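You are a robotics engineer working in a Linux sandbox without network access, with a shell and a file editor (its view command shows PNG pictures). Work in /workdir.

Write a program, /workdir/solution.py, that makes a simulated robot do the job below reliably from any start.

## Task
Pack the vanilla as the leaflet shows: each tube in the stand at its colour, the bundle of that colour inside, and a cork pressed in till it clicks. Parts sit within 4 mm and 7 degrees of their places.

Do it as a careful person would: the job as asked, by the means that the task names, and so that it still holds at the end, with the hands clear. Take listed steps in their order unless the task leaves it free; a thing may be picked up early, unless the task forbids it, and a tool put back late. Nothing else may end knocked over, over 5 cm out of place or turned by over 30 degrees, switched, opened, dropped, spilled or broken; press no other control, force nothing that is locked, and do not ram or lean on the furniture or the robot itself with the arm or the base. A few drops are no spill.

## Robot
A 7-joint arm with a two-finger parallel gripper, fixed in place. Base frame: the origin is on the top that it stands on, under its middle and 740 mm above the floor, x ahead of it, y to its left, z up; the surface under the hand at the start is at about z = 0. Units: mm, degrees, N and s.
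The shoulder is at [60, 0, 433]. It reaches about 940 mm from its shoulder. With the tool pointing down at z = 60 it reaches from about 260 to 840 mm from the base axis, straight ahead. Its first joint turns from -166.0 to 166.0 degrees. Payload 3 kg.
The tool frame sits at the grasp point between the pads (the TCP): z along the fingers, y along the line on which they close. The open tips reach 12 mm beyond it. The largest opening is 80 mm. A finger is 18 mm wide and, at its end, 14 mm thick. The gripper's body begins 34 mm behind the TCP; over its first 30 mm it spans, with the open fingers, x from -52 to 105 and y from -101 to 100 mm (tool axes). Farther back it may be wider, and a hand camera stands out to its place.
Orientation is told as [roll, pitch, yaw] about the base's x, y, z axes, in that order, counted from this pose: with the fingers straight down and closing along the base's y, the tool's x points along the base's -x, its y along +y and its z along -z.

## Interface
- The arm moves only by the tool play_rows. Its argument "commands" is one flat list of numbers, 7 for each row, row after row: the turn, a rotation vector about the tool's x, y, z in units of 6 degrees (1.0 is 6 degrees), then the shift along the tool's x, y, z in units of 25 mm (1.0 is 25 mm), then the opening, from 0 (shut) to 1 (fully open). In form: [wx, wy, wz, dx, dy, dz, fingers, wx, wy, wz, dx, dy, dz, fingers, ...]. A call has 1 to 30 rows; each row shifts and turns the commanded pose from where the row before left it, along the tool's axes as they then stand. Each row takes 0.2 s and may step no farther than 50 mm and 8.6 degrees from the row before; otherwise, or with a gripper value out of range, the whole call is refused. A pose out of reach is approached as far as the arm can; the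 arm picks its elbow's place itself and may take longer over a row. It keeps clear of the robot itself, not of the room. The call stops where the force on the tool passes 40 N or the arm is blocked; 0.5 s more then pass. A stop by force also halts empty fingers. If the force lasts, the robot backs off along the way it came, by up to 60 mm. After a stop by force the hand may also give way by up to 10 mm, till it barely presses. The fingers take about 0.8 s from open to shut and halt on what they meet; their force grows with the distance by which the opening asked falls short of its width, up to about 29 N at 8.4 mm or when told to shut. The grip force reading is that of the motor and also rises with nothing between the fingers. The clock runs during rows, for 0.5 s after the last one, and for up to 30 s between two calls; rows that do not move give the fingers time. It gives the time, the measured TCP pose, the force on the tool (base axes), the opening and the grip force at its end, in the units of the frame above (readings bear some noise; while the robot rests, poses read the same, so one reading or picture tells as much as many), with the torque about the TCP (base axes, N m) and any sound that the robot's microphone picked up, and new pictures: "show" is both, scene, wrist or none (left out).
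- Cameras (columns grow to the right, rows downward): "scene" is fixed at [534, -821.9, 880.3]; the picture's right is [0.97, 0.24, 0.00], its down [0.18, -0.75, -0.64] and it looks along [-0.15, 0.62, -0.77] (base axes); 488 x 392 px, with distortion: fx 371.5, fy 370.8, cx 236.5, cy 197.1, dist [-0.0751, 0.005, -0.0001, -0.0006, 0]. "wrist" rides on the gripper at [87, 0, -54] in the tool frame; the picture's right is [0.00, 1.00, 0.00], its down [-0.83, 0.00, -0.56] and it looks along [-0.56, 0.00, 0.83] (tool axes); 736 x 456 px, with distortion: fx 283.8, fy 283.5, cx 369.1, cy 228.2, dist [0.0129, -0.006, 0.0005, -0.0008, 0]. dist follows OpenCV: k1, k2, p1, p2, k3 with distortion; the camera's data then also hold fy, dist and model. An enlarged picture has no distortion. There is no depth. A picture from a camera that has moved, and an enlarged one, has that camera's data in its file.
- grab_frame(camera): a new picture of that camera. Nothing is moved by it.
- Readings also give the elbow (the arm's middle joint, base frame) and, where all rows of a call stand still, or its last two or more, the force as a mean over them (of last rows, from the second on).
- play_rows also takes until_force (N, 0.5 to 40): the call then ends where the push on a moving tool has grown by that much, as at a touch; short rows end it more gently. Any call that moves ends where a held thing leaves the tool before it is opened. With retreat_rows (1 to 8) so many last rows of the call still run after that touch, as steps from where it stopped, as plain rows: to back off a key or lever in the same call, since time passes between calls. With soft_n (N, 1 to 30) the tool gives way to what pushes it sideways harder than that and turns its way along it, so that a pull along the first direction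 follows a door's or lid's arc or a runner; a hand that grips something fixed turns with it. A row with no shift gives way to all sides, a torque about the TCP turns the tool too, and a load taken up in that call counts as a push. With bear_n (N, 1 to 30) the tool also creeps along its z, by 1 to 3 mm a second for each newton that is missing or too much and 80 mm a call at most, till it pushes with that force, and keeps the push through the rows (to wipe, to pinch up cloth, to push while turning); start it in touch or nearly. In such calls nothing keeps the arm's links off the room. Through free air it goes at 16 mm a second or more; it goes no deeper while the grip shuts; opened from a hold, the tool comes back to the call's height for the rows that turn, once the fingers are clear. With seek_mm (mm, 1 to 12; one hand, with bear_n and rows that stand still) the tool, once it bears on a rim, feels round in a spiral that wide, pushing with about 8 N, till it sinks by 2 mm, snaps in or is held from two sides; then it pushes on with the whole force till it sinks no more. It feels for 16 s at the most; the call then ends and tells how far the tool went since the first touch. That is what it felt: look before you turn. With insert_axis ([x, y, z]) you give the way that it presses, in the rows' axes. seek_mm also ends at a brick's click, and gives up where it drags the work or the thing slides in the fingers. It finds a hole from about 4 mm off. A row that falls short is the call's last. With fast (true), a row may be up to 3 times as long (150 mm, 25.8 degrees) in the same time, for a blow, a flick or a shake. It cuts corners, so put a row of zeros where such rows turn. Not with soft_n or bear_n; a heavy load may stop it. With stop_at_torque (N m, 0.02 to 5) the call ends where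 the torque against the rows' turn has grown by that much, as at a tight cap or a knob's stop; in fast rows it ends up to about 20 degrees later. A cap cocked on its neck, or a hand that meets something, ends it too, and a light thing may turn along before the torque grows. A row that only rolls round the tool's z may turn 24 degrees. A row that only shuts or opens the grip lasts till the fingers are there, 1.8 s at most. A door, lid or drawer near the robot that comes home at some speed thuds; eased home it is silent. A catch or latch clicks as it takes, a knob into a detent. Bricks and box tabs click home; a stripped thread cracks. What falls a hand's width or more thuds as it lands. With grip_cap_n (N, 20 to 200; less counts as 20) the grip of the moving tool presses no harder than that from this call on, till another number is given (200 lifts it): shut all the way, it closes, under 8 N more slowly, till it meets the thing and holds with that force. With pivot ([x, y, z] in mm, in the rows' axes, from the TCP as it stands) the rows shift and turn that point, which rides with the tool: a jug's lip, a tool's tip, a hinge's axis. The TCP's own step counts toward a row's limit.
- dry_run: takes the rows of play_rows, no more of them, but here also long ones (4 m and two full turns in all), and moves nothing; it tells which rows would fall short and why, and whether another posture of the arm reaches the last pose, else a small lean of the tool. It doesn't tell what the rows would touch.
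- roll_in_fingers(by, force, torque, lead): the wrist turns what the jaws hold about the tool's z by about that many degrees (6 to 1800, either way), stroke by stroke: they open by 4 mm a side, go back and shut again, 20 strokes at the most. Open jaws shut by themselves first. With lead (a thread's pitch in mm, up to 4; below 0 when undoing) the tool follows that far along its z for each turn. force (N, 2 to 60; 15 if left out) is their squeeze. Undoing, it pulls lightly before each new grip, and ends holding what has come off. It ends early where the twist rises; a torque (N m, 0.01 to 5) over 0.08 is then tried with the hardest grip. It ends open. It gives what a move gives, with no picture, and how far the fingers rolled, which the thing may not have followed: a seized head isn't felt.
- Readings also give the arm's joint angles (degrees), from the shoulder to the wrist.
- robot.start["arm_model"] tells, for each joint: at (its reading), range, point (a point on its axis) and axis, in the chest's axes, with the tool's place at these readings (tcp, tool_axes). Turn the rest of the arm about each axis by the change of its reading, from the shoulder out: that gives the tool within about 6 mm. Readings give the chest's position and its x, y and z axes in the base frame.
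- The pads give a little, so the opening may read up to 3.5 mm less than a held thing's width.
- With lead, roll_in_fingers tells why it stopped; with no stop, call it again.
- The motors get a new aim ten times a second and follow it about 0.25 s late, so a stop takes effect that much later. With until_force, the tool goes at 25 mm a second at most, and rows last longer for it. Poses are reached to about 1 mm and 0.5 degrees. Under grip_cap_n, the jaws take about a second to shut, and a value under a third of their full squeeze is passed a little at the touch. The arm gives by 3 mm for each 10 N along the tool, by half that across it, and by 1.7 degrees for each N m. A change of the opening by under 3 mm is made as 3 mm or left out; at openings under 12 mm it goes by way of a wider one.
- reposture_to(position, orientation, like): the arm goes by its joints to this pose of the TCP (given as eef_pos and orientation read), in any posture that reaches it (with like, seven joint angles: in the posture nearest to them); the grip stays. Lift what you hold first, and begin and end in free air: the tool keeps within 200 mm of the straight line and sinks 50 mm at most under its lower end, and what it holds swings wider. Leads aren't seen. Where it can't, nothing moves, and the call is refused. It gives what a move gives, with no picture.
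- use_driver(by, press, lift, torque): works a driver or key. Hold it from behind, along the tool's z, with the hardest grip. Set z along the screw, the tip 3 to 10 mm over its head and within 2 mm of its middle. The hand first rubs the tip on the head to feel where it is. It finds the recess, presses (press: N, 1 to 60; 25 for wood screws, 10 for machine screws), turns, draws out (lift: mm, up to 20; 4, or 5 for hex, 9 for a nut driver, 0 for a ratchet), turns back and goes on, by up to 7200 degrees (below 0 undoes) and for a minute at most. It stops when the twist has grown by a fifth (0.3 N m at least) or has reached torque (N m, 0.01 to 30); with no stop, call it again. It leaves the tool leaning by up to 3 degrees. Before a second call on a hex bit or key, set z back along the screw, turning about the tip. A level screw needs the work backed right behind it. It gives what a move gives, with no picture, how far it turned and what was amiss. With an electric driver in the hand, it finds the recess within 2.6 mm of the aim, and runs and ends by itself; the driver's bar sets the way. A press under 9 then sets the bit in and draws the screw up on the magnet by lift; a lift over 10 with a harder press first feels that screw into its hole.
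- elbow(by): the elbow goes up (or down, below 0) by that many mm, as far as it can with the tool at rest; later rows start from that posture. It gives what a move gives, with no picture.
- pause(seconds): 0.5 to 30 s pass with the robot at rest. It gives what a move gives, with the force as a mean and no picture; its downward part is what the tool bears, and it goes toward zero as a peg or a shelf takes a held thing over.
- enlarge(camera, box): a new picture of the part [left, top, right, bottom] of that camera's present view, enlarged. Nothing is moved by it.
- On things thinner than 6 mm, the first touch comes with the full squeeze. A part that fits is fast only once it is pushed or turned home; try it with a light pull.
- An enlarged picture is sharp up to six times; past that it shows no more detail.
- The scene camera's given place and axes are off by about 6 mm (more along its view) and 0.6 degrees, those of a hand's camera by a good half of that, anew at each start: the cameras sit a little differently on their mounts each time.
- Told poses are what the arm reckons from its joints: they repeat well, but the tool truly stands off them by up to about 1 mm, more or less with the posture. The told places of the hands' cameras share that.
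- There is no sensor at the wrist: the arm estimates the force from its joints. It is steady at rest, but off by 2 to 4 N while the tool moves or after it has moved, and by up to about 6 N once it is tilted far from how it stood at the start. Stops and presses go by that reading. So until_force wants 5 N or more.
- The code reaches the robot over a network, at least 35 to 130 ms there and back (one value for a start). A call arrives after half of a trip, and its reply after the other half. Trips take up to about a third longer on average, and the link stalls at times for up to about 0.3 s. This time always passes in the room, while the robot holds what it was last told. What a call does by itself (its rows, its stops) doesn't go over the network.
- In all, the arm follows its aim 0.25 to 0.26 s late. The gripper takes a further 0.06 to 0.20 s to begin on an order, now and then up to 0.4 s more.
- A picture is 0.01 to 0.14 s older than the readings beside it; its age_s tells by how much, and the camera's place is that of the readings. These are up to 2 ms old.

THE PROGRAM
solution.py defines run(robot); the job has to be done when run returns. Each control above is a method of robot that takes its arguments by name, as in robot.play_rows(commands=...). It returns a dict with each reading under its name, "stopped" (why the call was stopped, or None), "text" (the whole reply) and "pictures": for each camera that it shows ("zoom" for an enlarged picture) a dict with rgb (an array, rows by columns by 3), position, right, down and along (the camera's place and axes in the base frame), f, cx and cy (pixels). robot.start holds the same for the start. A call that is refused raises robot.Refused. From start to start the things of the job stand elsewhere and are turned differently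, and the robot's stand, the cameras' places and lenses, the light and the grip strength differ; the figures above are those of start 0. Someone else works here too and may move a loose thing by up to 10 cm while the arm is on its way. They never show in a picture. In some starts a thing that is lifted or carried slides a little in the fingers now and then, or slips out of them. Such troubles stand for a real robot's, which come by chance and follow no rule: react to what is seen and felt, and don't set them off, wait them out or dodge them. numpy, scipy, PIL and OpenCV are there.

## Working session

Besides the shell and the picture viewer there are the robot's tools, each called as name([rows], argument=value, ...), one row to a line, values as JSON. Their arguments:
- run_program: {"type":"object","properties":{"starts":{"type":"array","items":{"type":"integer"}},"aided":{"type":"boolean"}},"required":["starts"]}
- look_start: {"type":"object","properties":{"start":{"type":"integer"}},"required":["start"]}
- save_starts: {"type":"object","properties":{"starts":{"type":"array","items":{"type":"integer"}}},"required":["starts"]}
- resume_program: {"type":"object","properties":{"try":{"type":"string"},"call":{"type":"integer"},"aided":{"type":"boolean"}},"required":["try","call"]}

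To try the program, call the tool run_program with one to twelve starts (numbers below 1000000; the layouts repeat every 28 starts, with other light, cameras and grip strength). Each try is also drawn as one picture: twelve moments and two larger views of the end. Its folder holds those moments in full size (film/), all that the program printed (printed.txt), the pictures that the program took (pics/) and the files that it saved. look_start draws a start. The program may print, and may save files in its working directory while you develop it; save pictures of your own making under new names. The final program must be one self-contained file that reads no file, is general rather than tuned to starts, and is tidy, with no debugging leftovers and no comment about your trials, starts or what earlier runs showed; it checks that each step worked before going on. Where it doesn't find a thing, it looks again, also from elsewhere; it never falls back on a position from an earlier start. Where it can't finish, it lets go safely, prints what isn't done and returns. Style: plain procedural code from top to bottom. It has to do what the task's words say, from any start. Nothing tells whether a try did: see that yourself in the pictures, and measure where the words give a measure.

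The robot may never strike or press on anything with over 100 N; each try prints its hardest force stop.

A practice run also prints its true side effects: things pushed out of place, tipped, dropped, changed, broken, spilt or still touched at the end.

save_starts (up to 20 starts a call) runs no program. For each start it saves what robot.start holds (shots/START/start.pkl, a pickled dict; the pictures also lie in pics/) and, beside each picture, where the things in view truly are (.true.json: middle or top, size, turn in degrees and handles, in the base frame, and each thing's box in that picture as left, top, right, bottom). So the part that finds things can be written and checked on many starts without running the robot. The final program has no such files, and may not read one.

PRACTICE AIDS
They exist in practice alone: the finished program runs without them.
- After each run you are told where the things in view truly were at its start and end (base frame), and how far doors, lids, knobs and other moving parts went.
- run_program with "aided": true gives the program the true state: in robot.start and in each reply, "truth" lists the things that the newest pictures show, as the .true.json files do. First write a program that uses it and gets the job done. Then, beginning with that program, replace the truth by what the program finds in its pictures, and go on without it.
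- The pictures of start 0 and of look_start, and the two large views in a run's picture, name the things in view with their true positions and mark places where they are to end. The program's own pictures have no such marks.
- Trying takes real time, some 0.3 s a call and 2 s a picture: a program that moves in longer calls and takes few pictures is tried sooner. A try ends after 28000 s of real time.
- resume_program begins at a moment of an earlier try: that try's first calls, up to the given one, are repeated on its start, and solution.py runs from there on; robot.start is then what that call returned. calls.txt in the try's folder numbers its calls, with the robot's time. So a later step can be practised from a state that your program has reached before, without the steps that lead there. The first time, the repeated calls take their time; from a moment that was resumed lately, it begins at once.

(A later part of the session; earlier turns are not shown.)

```bash
cd /workdir && cat src/10_geom.py src/20_arm.py
```

```text
import itertools
from types import SimpleNamespace

import cv2
import numpy as np
from scipy import ndimage, optimize
from scipy.spatial.transform import Rotation

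UP = np.array([0.0, 0.0, 1.0])
DOWN_AXES = np.diag([-1.0, 1.0, -1.0])


def turn(axis, angle):
    """Rotation matrices about axis 0, 1 or 2, by angles in radians."""
    angle = np.asarray(angle, float)
    i, j = (axis + 1) % 3, (axis + 2) % 3
    m = np.zeros(angle.shape + (3, 3))
    m[..., axis, axis] = 1
    m[..., i, i] = m[..., j, j] = np.cos(angle)
    m[..., j, i] = np.sin(angle)
    m[..., i, j] = -m[..., j, i]
    return m


def frame(origin=(0, 0, 0), axes=np.eye(3)):
    """Poses as 4 x 4 matrices."""
    origin, axes = np.asarray(origin, float), np.asarray(axes, float)
    pose = np.zeros(np.broadcast_shapes(origin.shape[:-1], axes.shape[:-2]) + (4, 4))
    pose[..., :3, :3], pose[..., :3, 3], pose[..., 3, 3] = axes, origin, 1
    return pose


def along(origin, axis):
    """A pose whose z lies along the axis and whose y is level."""
    axis = np.asarray(axis, float)
    lean = np.arctan2(np.hypot(axis[..., 0], axis[..., 1]), axis[..., 2])
    return frame(origin, turn(2, np.arctan2(axis[..., 1], axis[..., 0])) @ turn(1, lean))


def aligned(pose, goal):
    """The pose brought to the goal's origin and, by the least turn, to its z axis."""
    least = Rotation.align_vectors([goal[:3, 2]], [pose[:3, 2]])[0].as_matrix()
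    return frame(goal[:3, 3], least @ pose[:3, :3])


def apply(pose, points):
    return np.asarray(points, float) @ np.swapaxes(pose[..., :3, :3], -1, -2) + pose[..., None, :3, 3]


def shifted(pose, by):
    pose = np.array(pose)
    pose[..., :3, 3] += by
    return pose


def rotation_vector(axes):
    return Rotation.from_matrix(axes.reshape(-1, 3, 3)).as_rotvec().reshape(axes.shape[:-1])


def roll_pitch_yaw(axes):
    yaw = np.arctan2(axes[1, 0], axes[0, 0])
    rest = turn(2, -yaw) @ axes
    return np.degrees([np.arctan2(-rest[1, 2], rest[1, 1]), np.arctan2(-rest[2, 0], rest[0, 0]), yaw])


def norm(vectors):
    return np.linalg.norm(vectors, axis=-1)


def apart(a, b):
    """How far two poses differ: their distance, with each degree of turn counted as a millimetre."""
    return norm(a[..., :3, 3] - b[:3, 3]) + np.degrees(norm(rotation_vector(a[..., :3, :3] @ b[:3, :3].T)))


def skin(low, high, pitch):
    """Points over the faces of a box."""
    ticks = [np.linspace(a, b, int(np.ceil((b - a) / pitch)) + 1) for a, b in zip(low, high)]
    points = np.array(list(itertools.product(*ticks)))
    return points[(np.isclose(points, low) | np.isclose(points, high)).any(1)]


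def rings(heights, radius, count=48):
    """Points on circles about the z axis."""
    angles = np.linspace(0, 2 * np.pi, count, endpoint=False)
    return np.array([[radius * np.cos(a), radius * np.sin(a), z] for z in heights for a in angles])


def balls(points, radius):
    return np.column_stack([points, np.full(len(points), float(radius))])
SHOULDER = np.array([60.0, 0.0, 433.0])
UPPER_ARM, FOREARM, WRIST = np.array([[82.5, 0, 316], [-82.5, 0, 384], [-88, 0, 207]])
LIMITS = np.radians([[-164, 164], [-99, 99], [-164, 164], [22, 174], [-164, 164], [-33, 140], [-209, 119]])
ELBOW_BALLS = np.array([[0, -55, 0, 70], [0, 55, 0, 70], [-55, 0, 50, 80]])
FOREARM_BALLS = np.array([[0, 0, -290, 66], [0, 0, -245, 66], [0, 30, -200, 62], [0, 65, -160, 52], [0, 80, -110, 50],
                          [0, 85, -55, 54], [0, 80, 0, 64], [0, 35, 0, 66], [0, -5, 0, 62]])
WRIST_BALLS = np.array([[-45, 0, 0, 64], [-88, 0, -45, 60], [-88, 0, 0, 60], [-88, 0, 35, 56], [-88, 0, 65, 54]])
HAND_BALLS = np.vstack([
    balls(skin([-19, -101, -62], [19, 101, -35], 14), 3), balls(skin([-26, -101, -96], [26, 101, -76], 21), 6),
    balls(skin([-50, -15, -90], [-50, 15, -47], 15), 5), balls(skin([-28, -85, -145], [28, -45, -115], 21), 7),
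    balls(rings([-112], 38, 16), 9), balls(skin([0, 50, -110], [0, 98, -110], 16), 14),
    balls(np.linspace([35, 0, -95], [80, 0, -70], 5), 11), [[87, -7, -60, 23], [87, 7, -60, 23]]])
FINGER_BALLS = np.vstack([balls(skin([-9, 0, -8], [9, 14, 12], 10), 0), balls(skin([-10, 8, -20], [10, 21, -20], 10), 0),
                          balls(skin([-10, 8, -30], [10, 26, -30], 10), 0)])
CLEAR = 40.0


def chain(q):
    """The links' axes, the elbow, the wrist and the tool's pose at these joint angles."""
    axes = [turn(2, q[..., 0])]
    for k in range(1, 7):
        axes.append(axes[-1] @ turn(2 - k % 2, q[..., k]))
    elbow = SHOULDER + axes[2] @ UPPER_ARM
    wrist = elbow + axes[3] @ FOREARM
    return axes, elbow, wrist, frame(wrist + axes[5] @ WRIST, axes[6])


def tool_at(q):
    return chain(q)[3]


def postures(tools):
    """Joint angles for each tool pose over a sweep of the last joint; NaN where there are none."""
    last = np.arange(LIMITS[6, 0] + 0.1, LIMITS[6, 1] - 0.1, 0.06)
    sixth = tools[:, None, :3, :3] @ turn(2, -last)
    reach = tools[:, None, :3, 3] - sixth @ WRIST - SHOULDER
    a, b = norm(UPPER_ARM), norm(FOREARM)
    straight = np.arctan2(UPPER_ARM[0], UPPER_ARM[2]) - np.arctan2(FOREARM[0], FOREARM[2])
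    seen6 = np.einsum("...ji,...j->...i", sixth, reach)
    with np.errstate(invalid="ignore"):
        q4 = straight + np.arccos((norm(reach) ** 2 - a * a - b * b) / (2 * a * b))
        seen4 = FOREARM + turn(1, -q4) @ UPPER_ARM
        twist = np.arcsin(-seen6[..., 1] / seen4[..., 0])
    found = []
    for q5 in (twist, np.pi - twist):
        q6 = np.arctan2(np.cos(q5) * seen4[..., 0], seen4[..., 2]) - np.arctan2(seen6[..., 0], seen6[..., 2])
        third = sixth @ turn(1, -q6) @ turn(2, -q5) @ turn(1, -q4)
        for s in (1, -1):
            q1 = np.arctan2(s * third[..., 1, 2], s * third[..., 0, 2])
            q2 = s * np.arccos(np.clip(third[..., 2, 2], -1, 1))
            q3 = np.arctan2(s * third[..., 2, 1], -s * third[..., 2, 0])
            found.append(np.stack(np.broadcast_arrays(q1, q2, q3, q4, q5, q6, last), -1))
    middle = LIMITS.mean(1)
    return (np.concatenate(found, 1) - middle + np.pi) % (2 * np.pi) - np.pi + middle


def follow(q, goal):
    """The joint angles after a short straight move to the goal, by the least joint motion, as the arm does it."""
    for _ in range(4):
        axes, elbow, wrist, tool = chain(q)
        tip = tool[..., :3, 3]
        spins = [axes[k][..., 2 - k % 2] for k in range(7)]
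        hubs = [SHOULDER, SHOULDER, SHOULDER, elbow, wrist, wrist, tip]
        rates = np.stack([np.concatenate([np.cross(s, tip - h) / 1000, s], -1) for s, h in zip(spins, hubs)], -1)
        across = np.swapaxes(rates, -1, -2)
        twist = rotation_vector(goal[..., :3, :3] @ np.swapaxes(tool[..., :3, :3], -1, -2))
        error = np.concatenate([(goal[..., :3, 3] - tip) / 1000, twist], -1)
        step = across @ np.linalg.solve(rates @ across + 1e-5 * np.eye(6), error[..., None])
        q = q + np.clip(step[..., 0], -0.25, 0.25)
    return q


def strain(q):
    """How awkward a posture is; endless beyond the joints' limits."""
    room = np.minimum(q - LIMITS[:, 0], LIMITS[:, 1] - q)
    cost = (np.maximum(0, 1 - room / 0.35) ** 2).sum(-1) * 2 + 0.25 * q[..., 2] ** 2 + 0.2 * q[..., 4] ** 2
    return np.where((room > 0.04).all(-1), cost, np.inf)


def solid(pose, half, radius=0.0):
    """An obstacle: a box, rounded about its z by the radius."""
    return np.linalg.inv(pose), np.array(half, float), radius, pose[:3, 3], np.abs(pose[:3, :3]) @ np.add(half, [radius, radius, 0])


def clearance(points, radii, solids):
    """For each set of balls, the least distance to the solids, up to CLEAR."""
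    flat = points.reshape(-1, 3)
    radii = np.broadcast_to(radii, points.shape[:-1]).reshape(-1)
    least = np.full(len(flat), CLEAR)
    x, y, z, reach = *np.array(flat.T), radii + CLEAR
    for inverse, half, radius, centre, extent in solids:
        near = np.flatnonzero(z - reach < centre[2] + extent[2])
        near = near[np.abs(x[near] - centre[0]) < extent[0] + reach[near]]
        near = near[np.abs(y[near] - centre[1]) < extent[1] + reach[near]]
        out = np.abs(apply(inverse, flat[near])) - half
        side = norm(np.maximum(out[:, :2], 0)) + np.minimum(out[:, :2].max(1), 0) - radius
        gap = np.where((side > 0) & (out[:, 2] > 0), np.hypot(side, out[:, 2]), np.maximum(side, out[:, 2]))
        least[near] = np.minimum(least[near], gap - radii[near])
    return least.reshape(points.shape[:-1]).min(-1, initial=CLEAR)


def hand_shape(opening, load=np.zeros((0, 4))):
    finger = FINGER_BALLS + [0, opening / 2, 0, 0]
    return np.vstack([HAND_BALLS, finger, finger * [1, -1, 1, 1], load])


def hand_clearance(tools, shape, solids):
    return clearance(apply(tools, shape[:, :3]), shape[:, 3], solids)


def arm_clearance(q, solids):
    axes, elbow, wrist, _ = chain(q)
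    parts = (ELBOW_BALLS, elbow, 3), (FOREARM_BALLS, wrist, 4), (WRIST_BALLS, wrist, 5)
    points = np.concatenate([apply(frame(origin, axes[k]), part[:, :3]) for part, origin, k in parts], -2)
    return clearance(points, np.concatenate([part[:, 3] for part, _, _ in parts]), solids)


def whole_clearance(q, shape, solids):
    return np.minimum(hand_clearance(tool_at(q), shape, solids), arm_clearance(q, solids))


def cramp(room):
    """The cost of having only this much room; endless where things touch."""
    return np.where(room > 1, 3 * np.maximum(0, 1 - room / 20) ** 2 + 0.3 * (1 - room / CLEAR), np.inf)


def rate_poses(tools, shape, solids, near, legs=()):
    """For each tool pose: a cost, and the best posture at the far end of the first leg.

    The legs are straight moves from the poses that have to be possible too."""
    costs, entries = np.full(len(tools), np.inf), np.zeros((len(tools), 7))
    legs = [np.broadcast_to(leg, (len(tools), 3)) for leg in legs]
    room = hand_clearance(tools, shape, solids)
    for leg, share in itertools.product(legs, (0.25, 0.5, 0.75, 1)):
        free = room > 1
        room[free] = np.minimum(room[free], hand_clearance(shifted(tools[free], share * leg[free]), shape, solids))
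    free = np.flatnonzero(room > 1)
    q = postures(tools[free])
    cost = np.nan_to_num(strain(q) + 0.15 * norm(q - near), nan=np.inf, posinf=np.inf)
    valid = np.isfinite(cost)
    cost[valid] += cramp(arm_clearance(q[valid], solids))
    best = np.argsort(cost, 1)[:, :12:3]
    row, column = np.nonzero(np.isfinite(np.take_along_axis(cost, best, 1)))
    if not len(row):
        return costs, entries
    index, chosen = free[row], q[row, best[row, column]]
    worst, q = strain(chosen) + cramp(arm_clearance(chosen, solids)), chosen
    for leg in legs[::-1]:
        q = chosen
        for share in (1 / 3, 2 / 3, 1):
            goal = shifted(tools[index], share * leg[index])
            q = follow(q, goal)
            missed = norm(tool_at(q)[:, :3, 3] - goal[:, :3, 3]) > 1
            worst = np.maximum(worst, np.where(missed, np.inf, strain(q) + cramp(arm_clearance(q, solids))))
    total = worst + cramp(room[index]) + 0.15 * norm(q - near)
    order = np.argsort(-total)
    costs[index[order]], entries[index[order]] = total[order], q[order]
    return costs, entries


def joint_path(start, goal, shape, solids, chance):
    """Postures that lead from start to goal in straight joint moves clear of the solids; none if there is no way."""
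    ends = np.array([start, goal])
    end_room, end_tips = whole_clearance(ends, shape, solids), tool_at(ends)[:, :3, 3]

    def passable(a, b, wanted):
        q = np.linspace(a, b, int(np.abs(b - a).max() / 0.025) + 2)
        tools = tool_at(q)
        way = norm(tools[:, None, :3, 3] - end_tips) + 100 * np.abs(q[:, None] - ends).max(-1)
        needed = np.minimum(wanted, (end_room - 1.5 + 0.12 * way).min(1))
        return all((whole_clearance(q[part], shape, solids) >= needed[part]).all() for part in (np.s_[::5], np.s_[:]))

    def raised(q, steps, outward):
        away = (tool_at(q)[:3, 3] - SHOULDER) * [1, 1, 0]
        for _ in range(steps):
            higher = follow(q, shifted(tool_at(q), 40 * UP + outward * away / norm(away)))
            q = higher if np.isfinite(strain(higher)) else q
        return q

    lifts = (2, 0), (4, 0), (7, 0), (5, 25)
    for wanted in (30, 15, 6):
        if passable(start, goal, wanted):
            return [goal]
        leaves = [[]] + [[q] for q in (raised(start, *lift) for lift in lifts) if passable(start, q, wanted)]
        enters = [[]] + [[q] for q in (raised(goal, *lift) for lift in lifts) if passable(q, goal, wanted)]
        ways = [[start] + a + b + [goal] for a in leaves for b in enters if a or b]
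        for spread in np.linspace(0.25, 0.6, 100):
            via = start + chance.uniform(0.2, 0.8) * (goal - start) + chance.normal([0, -0.3, 0, -0.3, 0, 0, 0], spread)
            if np.isfinite(strain(via)):
                ways.append([start] + leaves[chance.integers(len(leaves))] + [via] + enters[chance.integers(len(enters))] + [goal])
        for way in sorted(ways, key=lambda way: norm(np.diff(way, axis=0)).sum() + 0.3 * len(way)):
            if all(passable(a, b, wanted) for a, b in zip(way, way[1:])):
                return way[1:]
    return []
```

```bash
cd /workdir && cat src/30_sight.py
```

```text
COLOURS = ("red", "yellow", "green", "blue")
WOOD = np.array([0.19, -0.34, 4.4])
PALETTE = {  # log(red / green), log(blue / green) and log brightness of each kind of surface
    "red": [(1.05, -0.1, 4.0), (0.85, -0.15, 2.9), (0.65, -0.1, 4.1), (0.62, -0.14, 3.3), (0.48, -0.08, 4.4)],
    "yellow": [(0.16, -1.25, 4.3), (0.12, -1.0, 3.3), (0.14, -0.85, 3.9)],
    "green": [(-0.55, -0.5, 3.9), (-0.55, -0.5, 3.0), (-0.28, -0.3, 3.9), (-0.3, -0.35, 3.3)],
    "blue": [(-0.45, 0.55, 4.0), (-0.45, 0.45, 3.0), (-0.28, 0.32, 4.1), (-0.35, 0.25, 3.4)],
    "lid": [(0.23, -0.12, 3.7), (0.3, -0.23, 3.55), (0.13, -0.04, 3.95), (0.33, -0.23, 3.95), (0.09, -0.03, 4.15)],
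    "bark": [(0.4, -0.5, 3.1), (0.31, -0.42, 2.75), (0.3, -0.2, 3.0)],
    "black": [(0.0, 0.0, 2.1)],
    "pale": [(0.0, -0.03, 5.3), (0.0, -0.03, 4.7), (0.03, -0.14, 4.5)],
    "orange": [(0.5, -1.2, 4.4), (0.45, -0.9, 4.6)],
    "wood": [(0.19, -0.34, 4.7), (0.19, -0.35, 4.25), (0.19, -0.36, 3.75), (0.3, -0.5, 4.2)],
    "grey": [(-0.02, 0.04, 3.9), (-0.02, 0.04, 3.2), (-0.26, -0.04, 4.2), (-0.26, -0.04, 3.5)]}
MIXES = {"brown": ("lid", "bark"), "gloss": ("lid", "grey"), "glass": COLOURS + ("lid", "pale", "grey")}
SHADES = {  # finer shades, which tell a cork's head from the table and its shadows
    "top": [(0.31, -0.23, 3.55), (0.25, -0.16, 3.65), (0.19, -0.08, 3.88), (0.1, -0.03, 4.15), (0.04, -0.01, 4.55),
            (0.17, -0.13, 3.45)],
    "rim": [(0.24, -0.48, 2.95), (0.33, -0.54, 2.85), (0.42, -0.5, 3.05), (0.33, -0.42, 3.35), (0.38, -0.33, 3.3),
            (0.26, -0.36, 2.85), (0.3, -0.3, 3.75)],
    "table": [(0.15, -0.24, 4.65), (0.19, -0.34, 4.6), (0.2, -0.34, 4.15), (0.15, -0.26, 4.1), (0.18, -0.34, 3.65),
              (0.24, -0.42, 4.45), (0.23, -0.43, 3.9)],
    "grey": [(0.0, 0.0, 3.2), (0.0, 0.0, 3.7), (0.04, -0.12, 3.6), (0.02, -0.1, 4.1), (0.02, -0.11, 4.55), (0.01, -0.04, 5.0)]}
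TINTS = list(PALETTE) + list(MIXES) + ["top", "head", "dark"]
PAD = np.array([[-8.8, 41, -5.6], [-8.8, 48, -5.6], [9, 48, -5.6], [9, 49.1, -5.6], [9, 49.1, 9.5], [9, 41, 9.5]])  # when fully open
PIVOT = frame([0, 42, 93])  # the TCP in the wrist camera's axes
HOLES = dict(zip(COLOURS, (-99.0, -33.0, 33.0, 99.0)))
STAND_TOP, HOLE_FLOOR, RAIL_TOP, TUBE_LENGTH, BUNDLE_LENGTH, TIE, CORK_HEIGHT = 34.0, 8.0, 14.0, 150.0, 126.0, 33.5, 27.0
MARGINS = {"leaflet": 8.0, "cork": 1.5}  # how far a thing's true edge may lie from its outline, where that is more than usual
LEAFLET_LEAN = turn(0, np.radians(63))
LYING = turn(1, np.pi / 2)
RESTS = {  # the ways in which a thing can rest, before it is shifted and turned on the table
    "tube": [frame(), frame([0, 0, 15], LYING)],
    "bundle": [frame([0, 0, 22], LYING), frame([0, 0, 9], LYING), frame([0, 0, STAND_TOP + 9], LYING)],
    "cork": [frame(), frame([0, 0, CORK_HEIGHT], turn(1, np.pi)), frame([0, 0, 10], turn(1, np.radians(65))),
             frame([0, 0, 17], LYING)]}


def patch(tint, corners, count=4):
    """A flat face as (tint, points along its outline, the outline's steps), counter-clockwise from the front."""
    corners = np.array(corners, float)
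    steps = (np.roll(corners, -1, 0) - corners) / count
    points = corners[:, None] + (np.arange(count)[:, None] + 0.5) * steps[:, None]
    return tint, points.reshape(-1, 3), np.repeat(steps, count, 0)


def drum(tint, low, high, radius, eye, ends=True, count=5):
    """The outline of a cylinder about z as seen from the eye; without ends, that of a band round it."""
    bearing, height = np.arctan2(eye[:, 1:2], eye[:, :1]), eye[:, 2:]
    half = np.arccos(np.minimum(1, radius / (norm(eye[:, :2])[:, None] + 1e-6)))
    under = np.where(ends & (height < low), 2 * half - 2 * np.pi, 2 * half)
    over = np.where(ends & (height > high), 2 * np.pi - 2 * half, -2 * half)
    points, steps = [], []
    for start, sweep, z, rise, n in ((-half, under, low, 0, 10), (half, 0 * half, low, high - low, count),
                                     (half, over, high, 0, 10), (-half, 0 * half, high, low - high, count)):
        share = (np.arange(n) + 0.5) / n
        x, y = radius * np.cos(bearing + start + sweep * share), radius * np.sin(bearing + start + sweep * share)
        points.append(np.stack([x, y, z + rise * share + 0 * x], -1))
        steps.append(np.stack([-y * sweep, x * sweep, rise + 0 * x], -1) / n)
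    return tint, np.concatenate(points, 1), np.concatenate(steps, 1)


def crosses(points, eye, low, high, radius):
    """Whether the lines of sight through these points pass through a cylinder about z."""
    eye, way = eye[:, None], points - eye[:, None]
    ends = np.sort([(z - eye[..., 2]) / (way[..., 2] + 1e-9) for z in (low, high)], 0)
    nearest = np.clip(-(way * eye)[..., :2].sum(-1) / (norm(way[..., :2]) ** 2 + 1e-9), *ends)
    return norm((eye + nearest[..., None] * way)[..., :2]) < radius


def cork_faces(held, eye):
    """A cork's dark head and its top, less what the stem hides; in the fingers, the stem as well."""
    below, rise = eye[:, 2:] < 12, (eye[:, 2:] - 26) / norm(eye)[:, None]
    if held:
        head, stem = drum("brown", 13.2, 24.3, 17, eye), drum("wood", 0.9, 13.2, 11.5, eye)
        return [(0.6 * ~below, drum("brown", 13.2, 24.3, 17, eye, False)),
                (0.6 * (below & ~crosses(head[1], eye, 0.5, 12.6, 12.5)), head),
                (0.5 * (below | ~crosses(stem[1], eye, 12.6, 25, 17.5)), stem),
                (0.5 * (rise > 0), drum("gloss", 26.6, 26.7, 14.9, eye))]
    head = drum("head", 12.6, 25.5, 16.8, eye)
    _, points, steps = drum("wood", 0.5, 12.6, 11.7, eye)
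    return [(0.8 * ~crosses(head[1], eye, 0.5, 12.6, 13.5), head),
            (0.8 * (below & crosses(points, eye, 12.6, 25, 14.5)), ("head", points, -steps)),
            (0.4 * (rise > 0.35), drum("top", 24, 25.5, 16.8, eye))]


def faces(thing, eye):
    """A thing's faces in its own axes, each with a weight; the first is the one to look for."""
    if thing.kind == "stand":
        mark = np.array([[-20, -34, STAND_TOP], [20, -34, STAND_TOP], [20, -23, STAND_TOP], [-20, -23, STAND_TOP]])
        return ([(1, patch(colour, mark + [x, 0, 0])) for colour, x in HOLES.items()]
                + [(0.3, patch("black", rings([STAND_TOP - 1], 15.8, 16) + [x, 0, 0], 1)) for x in HOLES.values()])
    if thing.kind == "leaflet":
        return [(1, patch("pale", np.array([[-210, 0, 0], [210, 0, 0], [210, 297, 0], [-210, 297, 0]]) @ LEAFLET_LEAN.T, 10))]
    if thing.kind == "tube":
        return [(1, drum(thing.colour, 36, 66, 15, eye, False)), (0.35, drum("glass", 0, TUBE_LENGTH, 14.9, eye, count=12))]
    if thing.kind == "bundle":
        return ([(1, drum(thing.colour, z - 5.8, z + 5.8, 8.85, eye, False)) for z in (-TIE, TIE)]
                + [(0.3, drum("brown", 6 - TIE, TIE - 6, 8, eye, False))])
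    if thing.kind == "cork":
        return cork_faces(thing.held, eye)
    if thing.kind == "pads":
        return [(np.arange(24) < 20, patch("dark", corners)) for corners in (PAD, PAD[::-1] * [1, -1, 1])]
    if thing.kind == "mug":
        return [(1, drum("pale", 0, 95, 39, eye))]
    return [(1, drum("orange", 25, 45, 33, eye))]


def outline(thing, poses, eye):
    """For each pose: points on the thing's edges, the way out across each, its length as seen, and the tints inside."""
    eye = apply(np.linalg.inv(poses), [eye])[:, 0]
    parts = faces(thing, eye)
    points, steps = (np.concatenate([np.broadcast_to(face[k], (len(poses),) + face[k].shape[-2:]) for _, face in parts], 1)
                     for k in (1, 2))
    weights = np.concatenate([weight * np.ones((len(poses), face[1].shape[-2])) for weight, face in parts], 1)
    tints = np.concatenate([np.full(face[1].shape[-2], TINTS.index(face[0])) for _, face in parts])
    sight = points - eye[:, None]
    out = np.cross(sight / norm(sight)[..., None], steps) @ np.swapaxes(poses[:, :3, :3], -1, -2)
    return apply(poses, points), out / (norm(out)[..., None] + 1e-9), weights * norm(out), tints


def colour_features(rgb):
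    logs = np.log(cv2.GaussianBlur(rgb.astype(np.float32), (0, 0), 0.6) + 6)
    return logs @ np.array([[1, 0, 1 / 3], [-1, -1, 1 / 3], [0, 1, 1 / 3]], np.float32)


def colour_cast(pictures):
    """How the camera and the light shift the colours, judged by the wooden table."""
    features = np.vstack([colour_features(picture["rgb"])[::6, ::6].reshape(-1, 3) for picture in pictures])
    middle = WOOD
    for _ in range(5):
        middle = np.median(features[(np.abs(features - middle) < [0.13, 0.15, 0.6]).all(1)], 0)
    return middle - WOOD


def likeness(features, palette, scale, other):
    """For each kind of surface in the palette, a map of its share in the pixels; other weighs for all that is not in it."""
    planes, scale = np.moveaxis(features, -1, 0), np.float32(scale) * np.float32(6) ** 0.5
    planes = [plane / step for plane, step in zip(planes, scale)]

    def near(sample):
        return 1 / np.square(np.square(1 + sum((plane - value) ** 2 for plane, value in zip(planes, np.float32(sample) / scale))))

    maps = np.array([sum(map(near, samples)) for samples in palette.values()])
    maps /= maps.sum(0) + other
    return dict(zip(palette, maps))


def view_of(picture, cast, mount):
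    """A picture as a pinhole view with a map of how much each pixel belongs to each tint."""
    rgb, f, centre = picture["rgb"], picture["f"], np.array([picture["cx"], picture["cy"]])
    if "dist" in picture:
        lens, plain = (np.array([[f, 0, centre[0]], [0, fy, centre[1]], [0, 0, 1]]) for fy in (picture["fy"], f))
        grid = cv2.initUndistortRectifyMap(lens, np.array(picture["dist"], float), None, plain, rgb.shape[1::-1], cv2.CV_32F)
        rgb = cv2.remap(rgb, *grid, cv2.INTER_LINEAR, borderMode=cv2.BORDER_REPLICATE)
    features = colour_features(rgb) - cast.astype(np.float32)
    coarse, fine = likeness(features, PALETTE, [0.09, 0.09, 0.3], 0), likeness(features, SHADES, [0.035, 0.04, 0.17], 0.01)
    maps = np.array([*coarse.values(), *(sum(coarse[tint] for tint in mix) for mix in MIXES.values()),
                     fine["top"], fine["top"] + fine["rim"], np.clip(4.2 - features[..., 2], 0, 1)])
    axes = Rotation.from_matrix(np.column_stack([picture["right"], picture["down"], picture["along"]])).as_matrix()
    return SimpleNamespace(pose=frame(picture["position"], axes) @ mount, f=f, centre=centre, features=features, maps=maps,
                           planes=np.moveaxis(cv2.GaussianBlur(rgb.astype(np.float32), (0, 0), 0.6), -1, 0).copy())


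def less_fingers(view, tool, opening):
    """The view with NaN in its maps where the fingers are."""
    mask = np.zeros_like(view.maps[0])
    for side, (low, high) in itertools.product((1, -1), (([-11, 0, -10], [12, 17, 15]), ([-12, 8, -34], [13, 30, -4]))):
        paint(mask, view, apply(tool, (skin(low, high, 99) + [0, opening / 2, 0]) * [1, side, 1]), np.nan)
    view.maps += mask
    return view


def pixels(view, points):
    seen = (points - view.pose[:3, 3]) @ view.pose[:3, :3]
    return view.f * seen[..., :2] / np.maximum(seen[..., 2:], 1e-3) + view.centre


def grain(view, points):
    """The size of a pixel at these points."""
    return np.maximum((points - view.pose[:3, 3]) @ view.pose[:3, 2], 1) / view.f


def cut_out(view, spot, reach):
    """The part of a view round a spot."""
    (left, top), (right, bottom) = np.maximum(0, pixels(view, spot) + np.array([[-reach], [reach]]) / grain(view, spot)).astype(int)
    maps, planes = (stack[:, top:bottom, left:right].copy() for stack in (view.maps, view.planes))
    return SimpleNamespace(pose=view.pose, f=view.f, centre=view.centre - [left, top], maps=maps, planes=planes)


def shares(view, tints, points):
    """How much the picture shows these tints at these points; NaN where they are out of sight."""
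    u, v = np.moveaxis(pixels(view, points), -1, 0)
    return ndimage.map_coordinates(view.maps, [np.broadcast_to(tints, u.shape), v, u], order=1, cval=np.nan)


def colours(view, points):
    """The picture's red, green and blue at these points."""
    u, v = np.moveaxis(pixels(view, points), -1, 0)
    return np.stack([ndimage.map_coordinates(plane, [v, u], order=1, mode="nearest") for plane in view.planes], -1)


def unlike(a, b):
    """How clearly two colours differ, from 0 to 1, with more regard for hue than for brightness."""
    change = (a - b) / (a + b + 24)
    hue = change - change.mean(-1, keepdims=True)
    size = (change ** 2).mean(-1) + 9 * (hue ** 2).mean(-1)
    return size / (size + 0.08 ** 2)


def paint(image, view, points, value):
    """Fills the part of the image that the hull of these points covers."""
    if (grain(view, points) > 10 / view.f).all():
        cv2.fillConvexPoly(image, cv2.convexHull(np.clip(pixels(view, points), -9000, 9000).astype(np.int32)), value)


def match(thing, poses, view, gap=None, plain=0.0):
    """For each pose: the mean contrast across the thing's edges, and the length of edge that is in sight.

    The contrast is that of the thing's own tints and, for the share given by plain, that of any two colours."""
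    points, out, lengths, tints = outline(thing, poses, view.pose[:3, 3])
    out = out * np.maximum(gap or MARGINS.get(thing.kind, 0.8), 1.5 * grain(view, points))[..., None]
    contrast = shares(view, tints, points - out) - shares(view, tints, points + 1.5 * out)
    if plain:
        contrast += plain * (unlike(colours(view, points - out), colours(view, points + out)) - contrast)
    seen = (lengths * np.isfinite(contrast)).sum(1)
    return np.nansum(lengths * contrast, 1) / (seen + 1e-6), seen


def weigh(thing, poses, views, bar, gap=None):
    """For each pose, as means over the views: the evidence, which is contrast above the bar times length, and the contrast."""
    contrast, seen = np.swapaxes([match(thing, poses, view, gap) for view in views], 0, 1)
    return ((contrast - bar) * seen).mean(0), contrast.mean(0)


def edge_points(thing, pose, view, reach):
    """Model points, with the planes through the camera in which the picture shows their edges, and weights."""
    points, out, lengths, tints = outline(thing, pose[None], view.pose[:3, 3])
    points, out, lengths = points[0], out[0], lengths[0]
    pitch = np.maximum(0.5 * grain(view, points), reach / 16)[:, None]
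    offsets = np.arange(-22, 23) * pitch
    spots = points[:, None] + offsets[..., None] * out[:, None]
    drop = -4 * ndimage.gaussian_filter1d(shares(view, tints[:, None], spots), 1.6, axis=1, order=1, truncate=3)
    profile = ndimage.gaussian_filter1d(colours(view, spots), 1.0, axis=1)
    ahead, behind = (ndimage.shift(profile, [0, by, 0], order=0, mode="nearest") for by in (-2, 2))
    slope = norm(np.gradient(profile, axis=1))
    crest = slope >= ndimage.maximum_filter1d(slope, 3, axis=1)
    strength = np.nan_to_num(crest * unlike(ahead, behind) * np.clip(0.35 + 1.5 * drop, 0, 1))
    peak = (strength * np.exp(-0.5 * (offsets / np.maximum(reach, 3 * pitch)) ** 2)).argmax(1)[:, None]
    around = slope ** 3 * (np.abs(np.arange(45) - peak) <= 2) + 1e-12
    rays = points + out * ((around * offsets).sum(1) / around.sum(1))[:, None] - view.pose[:3, 3]
    normals = out - rays * ((out * rays).sum(1) / norm(rays) ** 2)[:, None]
    trust = np.clip(2.5 * np.take_along_axis(strength, peak, 1)[:, 0] - 0.15, 0, 1)
    weights = np.sqrt(lengths / 20) * trust / (0.25 + 0.3 * grain(view, points))
    return apply(np.linalg.inv(pose), points), normals @ view.pose[:3, :3], weights


def nudge(values):
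    """A small change of pose from three shifts and a rotation vector."""
    return frame(values[:3], Rotation.from_rotvec(values[3:]).as_matrix())


def fit(thing, pose, views, base, play, reach=5.0, mount_play=np.zeros(6)):
    """The pose that fits the thing's edges to the views, and the matching change to the camera's mount.

    The thing may shift and turn in the axes of base by about as much as play allows."""
    play = np.concatenate([play, mount_play])
    free, inner = np.flatnonzero(play), np.linalg.inv(base) @ pose

    def unpack(values):
        change = np.zeros(12)
        change[free] = values * play[free]
        return base @ nudge(change[:6]) @ inner, PIVOT @ nudge(change[6:]) @ np.linalg.inv(PIVOT)

    def misfit(values, edges):
        tried, mount = unpack(values)
        misses = [(apply(np.linalg.inv(view.pose @ mount) @ tried, points) * normals).sum(1) * weights
                  for view, (points, normals, weights) in zip(views, edges)]
        misses = np.concatenate(misses)
        return np.concatenate([misses / (1 + (misses / 0.3 / width) ** 2) ** 0.35, values])

    values = np.zeros(len(free))
    for width in (reach, reach, reach / 2, reach / 4, reach / 4):
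        pose, mount = unpack(values)
        moved = [SimpleNamespace(**{**vars(view), "pose": view.pose @ mount}) for view in views]
        edges = [edge_points(thing, pose, view, width) for view in moved]
        values = optimize.least_squares(misfit, values, args=(edges,), method="lm", xtol=1e-4, ftol=1e-4, max_nfev=150).x
    return unpack(values)


def upright(pose):
    return abs(pose[2, 2]) > 0.97


def key_point(thing):
    return faces(thing, np.array([[0.0, 0.0, 500.0]]))[0][1][1].reshape(-1, 3).mean(0) * (
        1 if thing.kind in ("stand", "leaflet") else UP)


def settle(thing, pose, views, loose=False):
    """Fits a resting thing to the views, as (evidence, contrast, pose); a loose fit lets it also lean or lie higher."""
    base = frame(apply(pose, [key_point(thing)])[0], turn(2, np.arctan2(pose[1, 2], pose[0, 2])))
    turns = thing.kind in ("stand", "leaflet") or not upright(pose)
    play = [20, 20, 10 * loose, 0, 0.15 * loose, 0.3 * turns]
    pose = fit(thing, pose, views, base, play, 23 if thing.kind == "leaflet" else 5)[0]
    return *np.ravel(weigh(thing, pose[None], views, 0.3)), pose


def sightings(thing, views, hidden, possible, rests=None):
    """Poses at which the views show such a thing, as (evidence, contrast, pose), from the blobs of its tint in the last one."""
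    view, size = views[-1], {"leaflet": 10.0, "mug": 2.0, "orange": 2.0}.get(thing.kind, 1.0)
    key, eye = key_point(thing), view.pose[:3, 3]
    tint = TINTS.index(faces(thing, np.ones((1, 3)))[0][1][0])
    mask = cv2.morphologyEx(np.uint8(view.maps[tint] > (0.3 if thing.kind == "tube" else 0.55)), cv2.MORPH_CLOSE, np.ones((3, 3)))
    for other in hidden:
        points, out, _, tints = outline(other, other.pose[None], eye)
        if tint in tints and other.kind != "leaflet":
            paint(mask, view, (points + 3 * out)[0, tints == tint], 0)
    _, _, stats, middles = cv2.connectedComponentsWithStats(mask)
    grid = np.array([[x, y, 0] for x in range(-2, 3) for y in range(-2, 3)]) * 4.0 * size
    found = []
    for area, middle in zip(stats[1:, cv2.CC_STAT_AREA], middles[1:]):
        ray = view.pose[:3, :3] @ [*(middle - view.centre) / view.f, 1]
        for unusual, rest in enumerate(rests or RESTS.get(thing.kind, [frame()])):
            spot = eye + ray * (apply(rest, [key])[0, 2] - eye[2]) / min(ray[2], -1e-3)
            if not 30 * size ** 2 < area * grain(view, spot) ** 2 < 2200 * size ** 2 or not possible(spot):
                continue
            round_one = upright(rest) and thing.kind not in ("stand", "leaflet")
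            poses = frame(axes=turn(2, np.linspace(0, 2 * np.pi, 1 if round_one else 90, endpoint=False))) @ rest
            poses = shifted(poses, spot - apply(poses, [key])[:, 0])
            if len(poses) > 1 and thing.kind != "leaflet":
                poses = poses[np.argsort(-weigh(thing, poses, views, 0.1, 3.5)[0])[:12]]
            for spread, keep in ((1, 8), (0.35, 1)):
                poses = shifted(np.repeat(poses, len(grid), 0), np.tile(spread * grid, (len(poses), 1)))
                evidence, contrast = weigh(thing, poses, views, 0.1, (1 + 2.5 * spread) * size)
                poses = poses[np.argsort(-evidence)[:keep]]
            if contrast.max() < 0.3:
                continue
            evidence, contrast, pose = settle(thing, poses[0], views)
            found.append((evidence * (0.85 if unusual else 1), contrast, pose))
            if not upright(rest) and thing.kind != "cork" and contrast > 0.3 and grain(view, spot) < 1.2:
                evidence, contrast, pose = settle(thing, pose, views, loose=True)
                found.append((evidence * 0.75, contrast, pose))
    return sorted(found, key=lambda sighting: -sighting[0])


def crossing(views, points):
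    """Where the lines of sight through these points, one for each view, come closest."""
    rays = np.array(points) - [view.pose[:3, 3] for view in views]
    across = (1 + 1e-3) * np.eye(3) - rays[:, :, None] * rays[:, None] / norm(rays)[:, None, None] ** 2
    return np.linalg.solve(across.sum(0), np.einsum("kij,kj->i", across, points))


def camera_shift(view, tool):
    """How far the camera sits from its told place, in its own axes, judged by the pads of the open fingers."""
    pads = SimpleNamespace(kind="pads")
    poses = shifted(np.tile(tool, (17 ** 3, 1, 1)), list(itertools.product(np.linspace(-12, 12, 17), repeat=3)))
    contrast, _ = match(pads, poses, view, 1.0, 0.3)
    fits = np.array([fit(pads, pose, [view], pose, [3, 3, 3, 0, 0, 0], 1.5)[0] for pose in poses[np.argsort(-contrast)[:4]]])
    return (tool - fits[match(pads, fits, view, 0.4, 0.3)[0].argmax()])[:3, 3] @ view.pose[:3, :3]


def stitched(tiles):
    """One picture from four enlarged quarters of the same view."""
    f = tiles[0]["f"]
    corner = np.array([tiles[0]["cx"], tiles[0]["cy"]])
    maps = [np.array([[f / t["f"], 0, corner[0] - t["cx"] * f / t["f"]], [0, f / t["f"], corner[1] - t["cy"] * f / t["f"]]]) for t in tiles]
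    size = (maps[3] @ [*tiles[3]["rgb"].shape[1::-1], 1]).astype(int) - 3
    rgb = np.zeros((size[1], size[0], 3), np.uint8)
    for tile, matrix in zip(tiles, maps):
        cv2.warpAffine(tile["rgb"], matrix, size, rgb, cv2.INTER_LINEAR, cv2.BORDER_TRANSPARENT)
    return {**tiles[3], "rgb": rgb, "f": f, "cx": corner[0], "cy": corner[1]}
```

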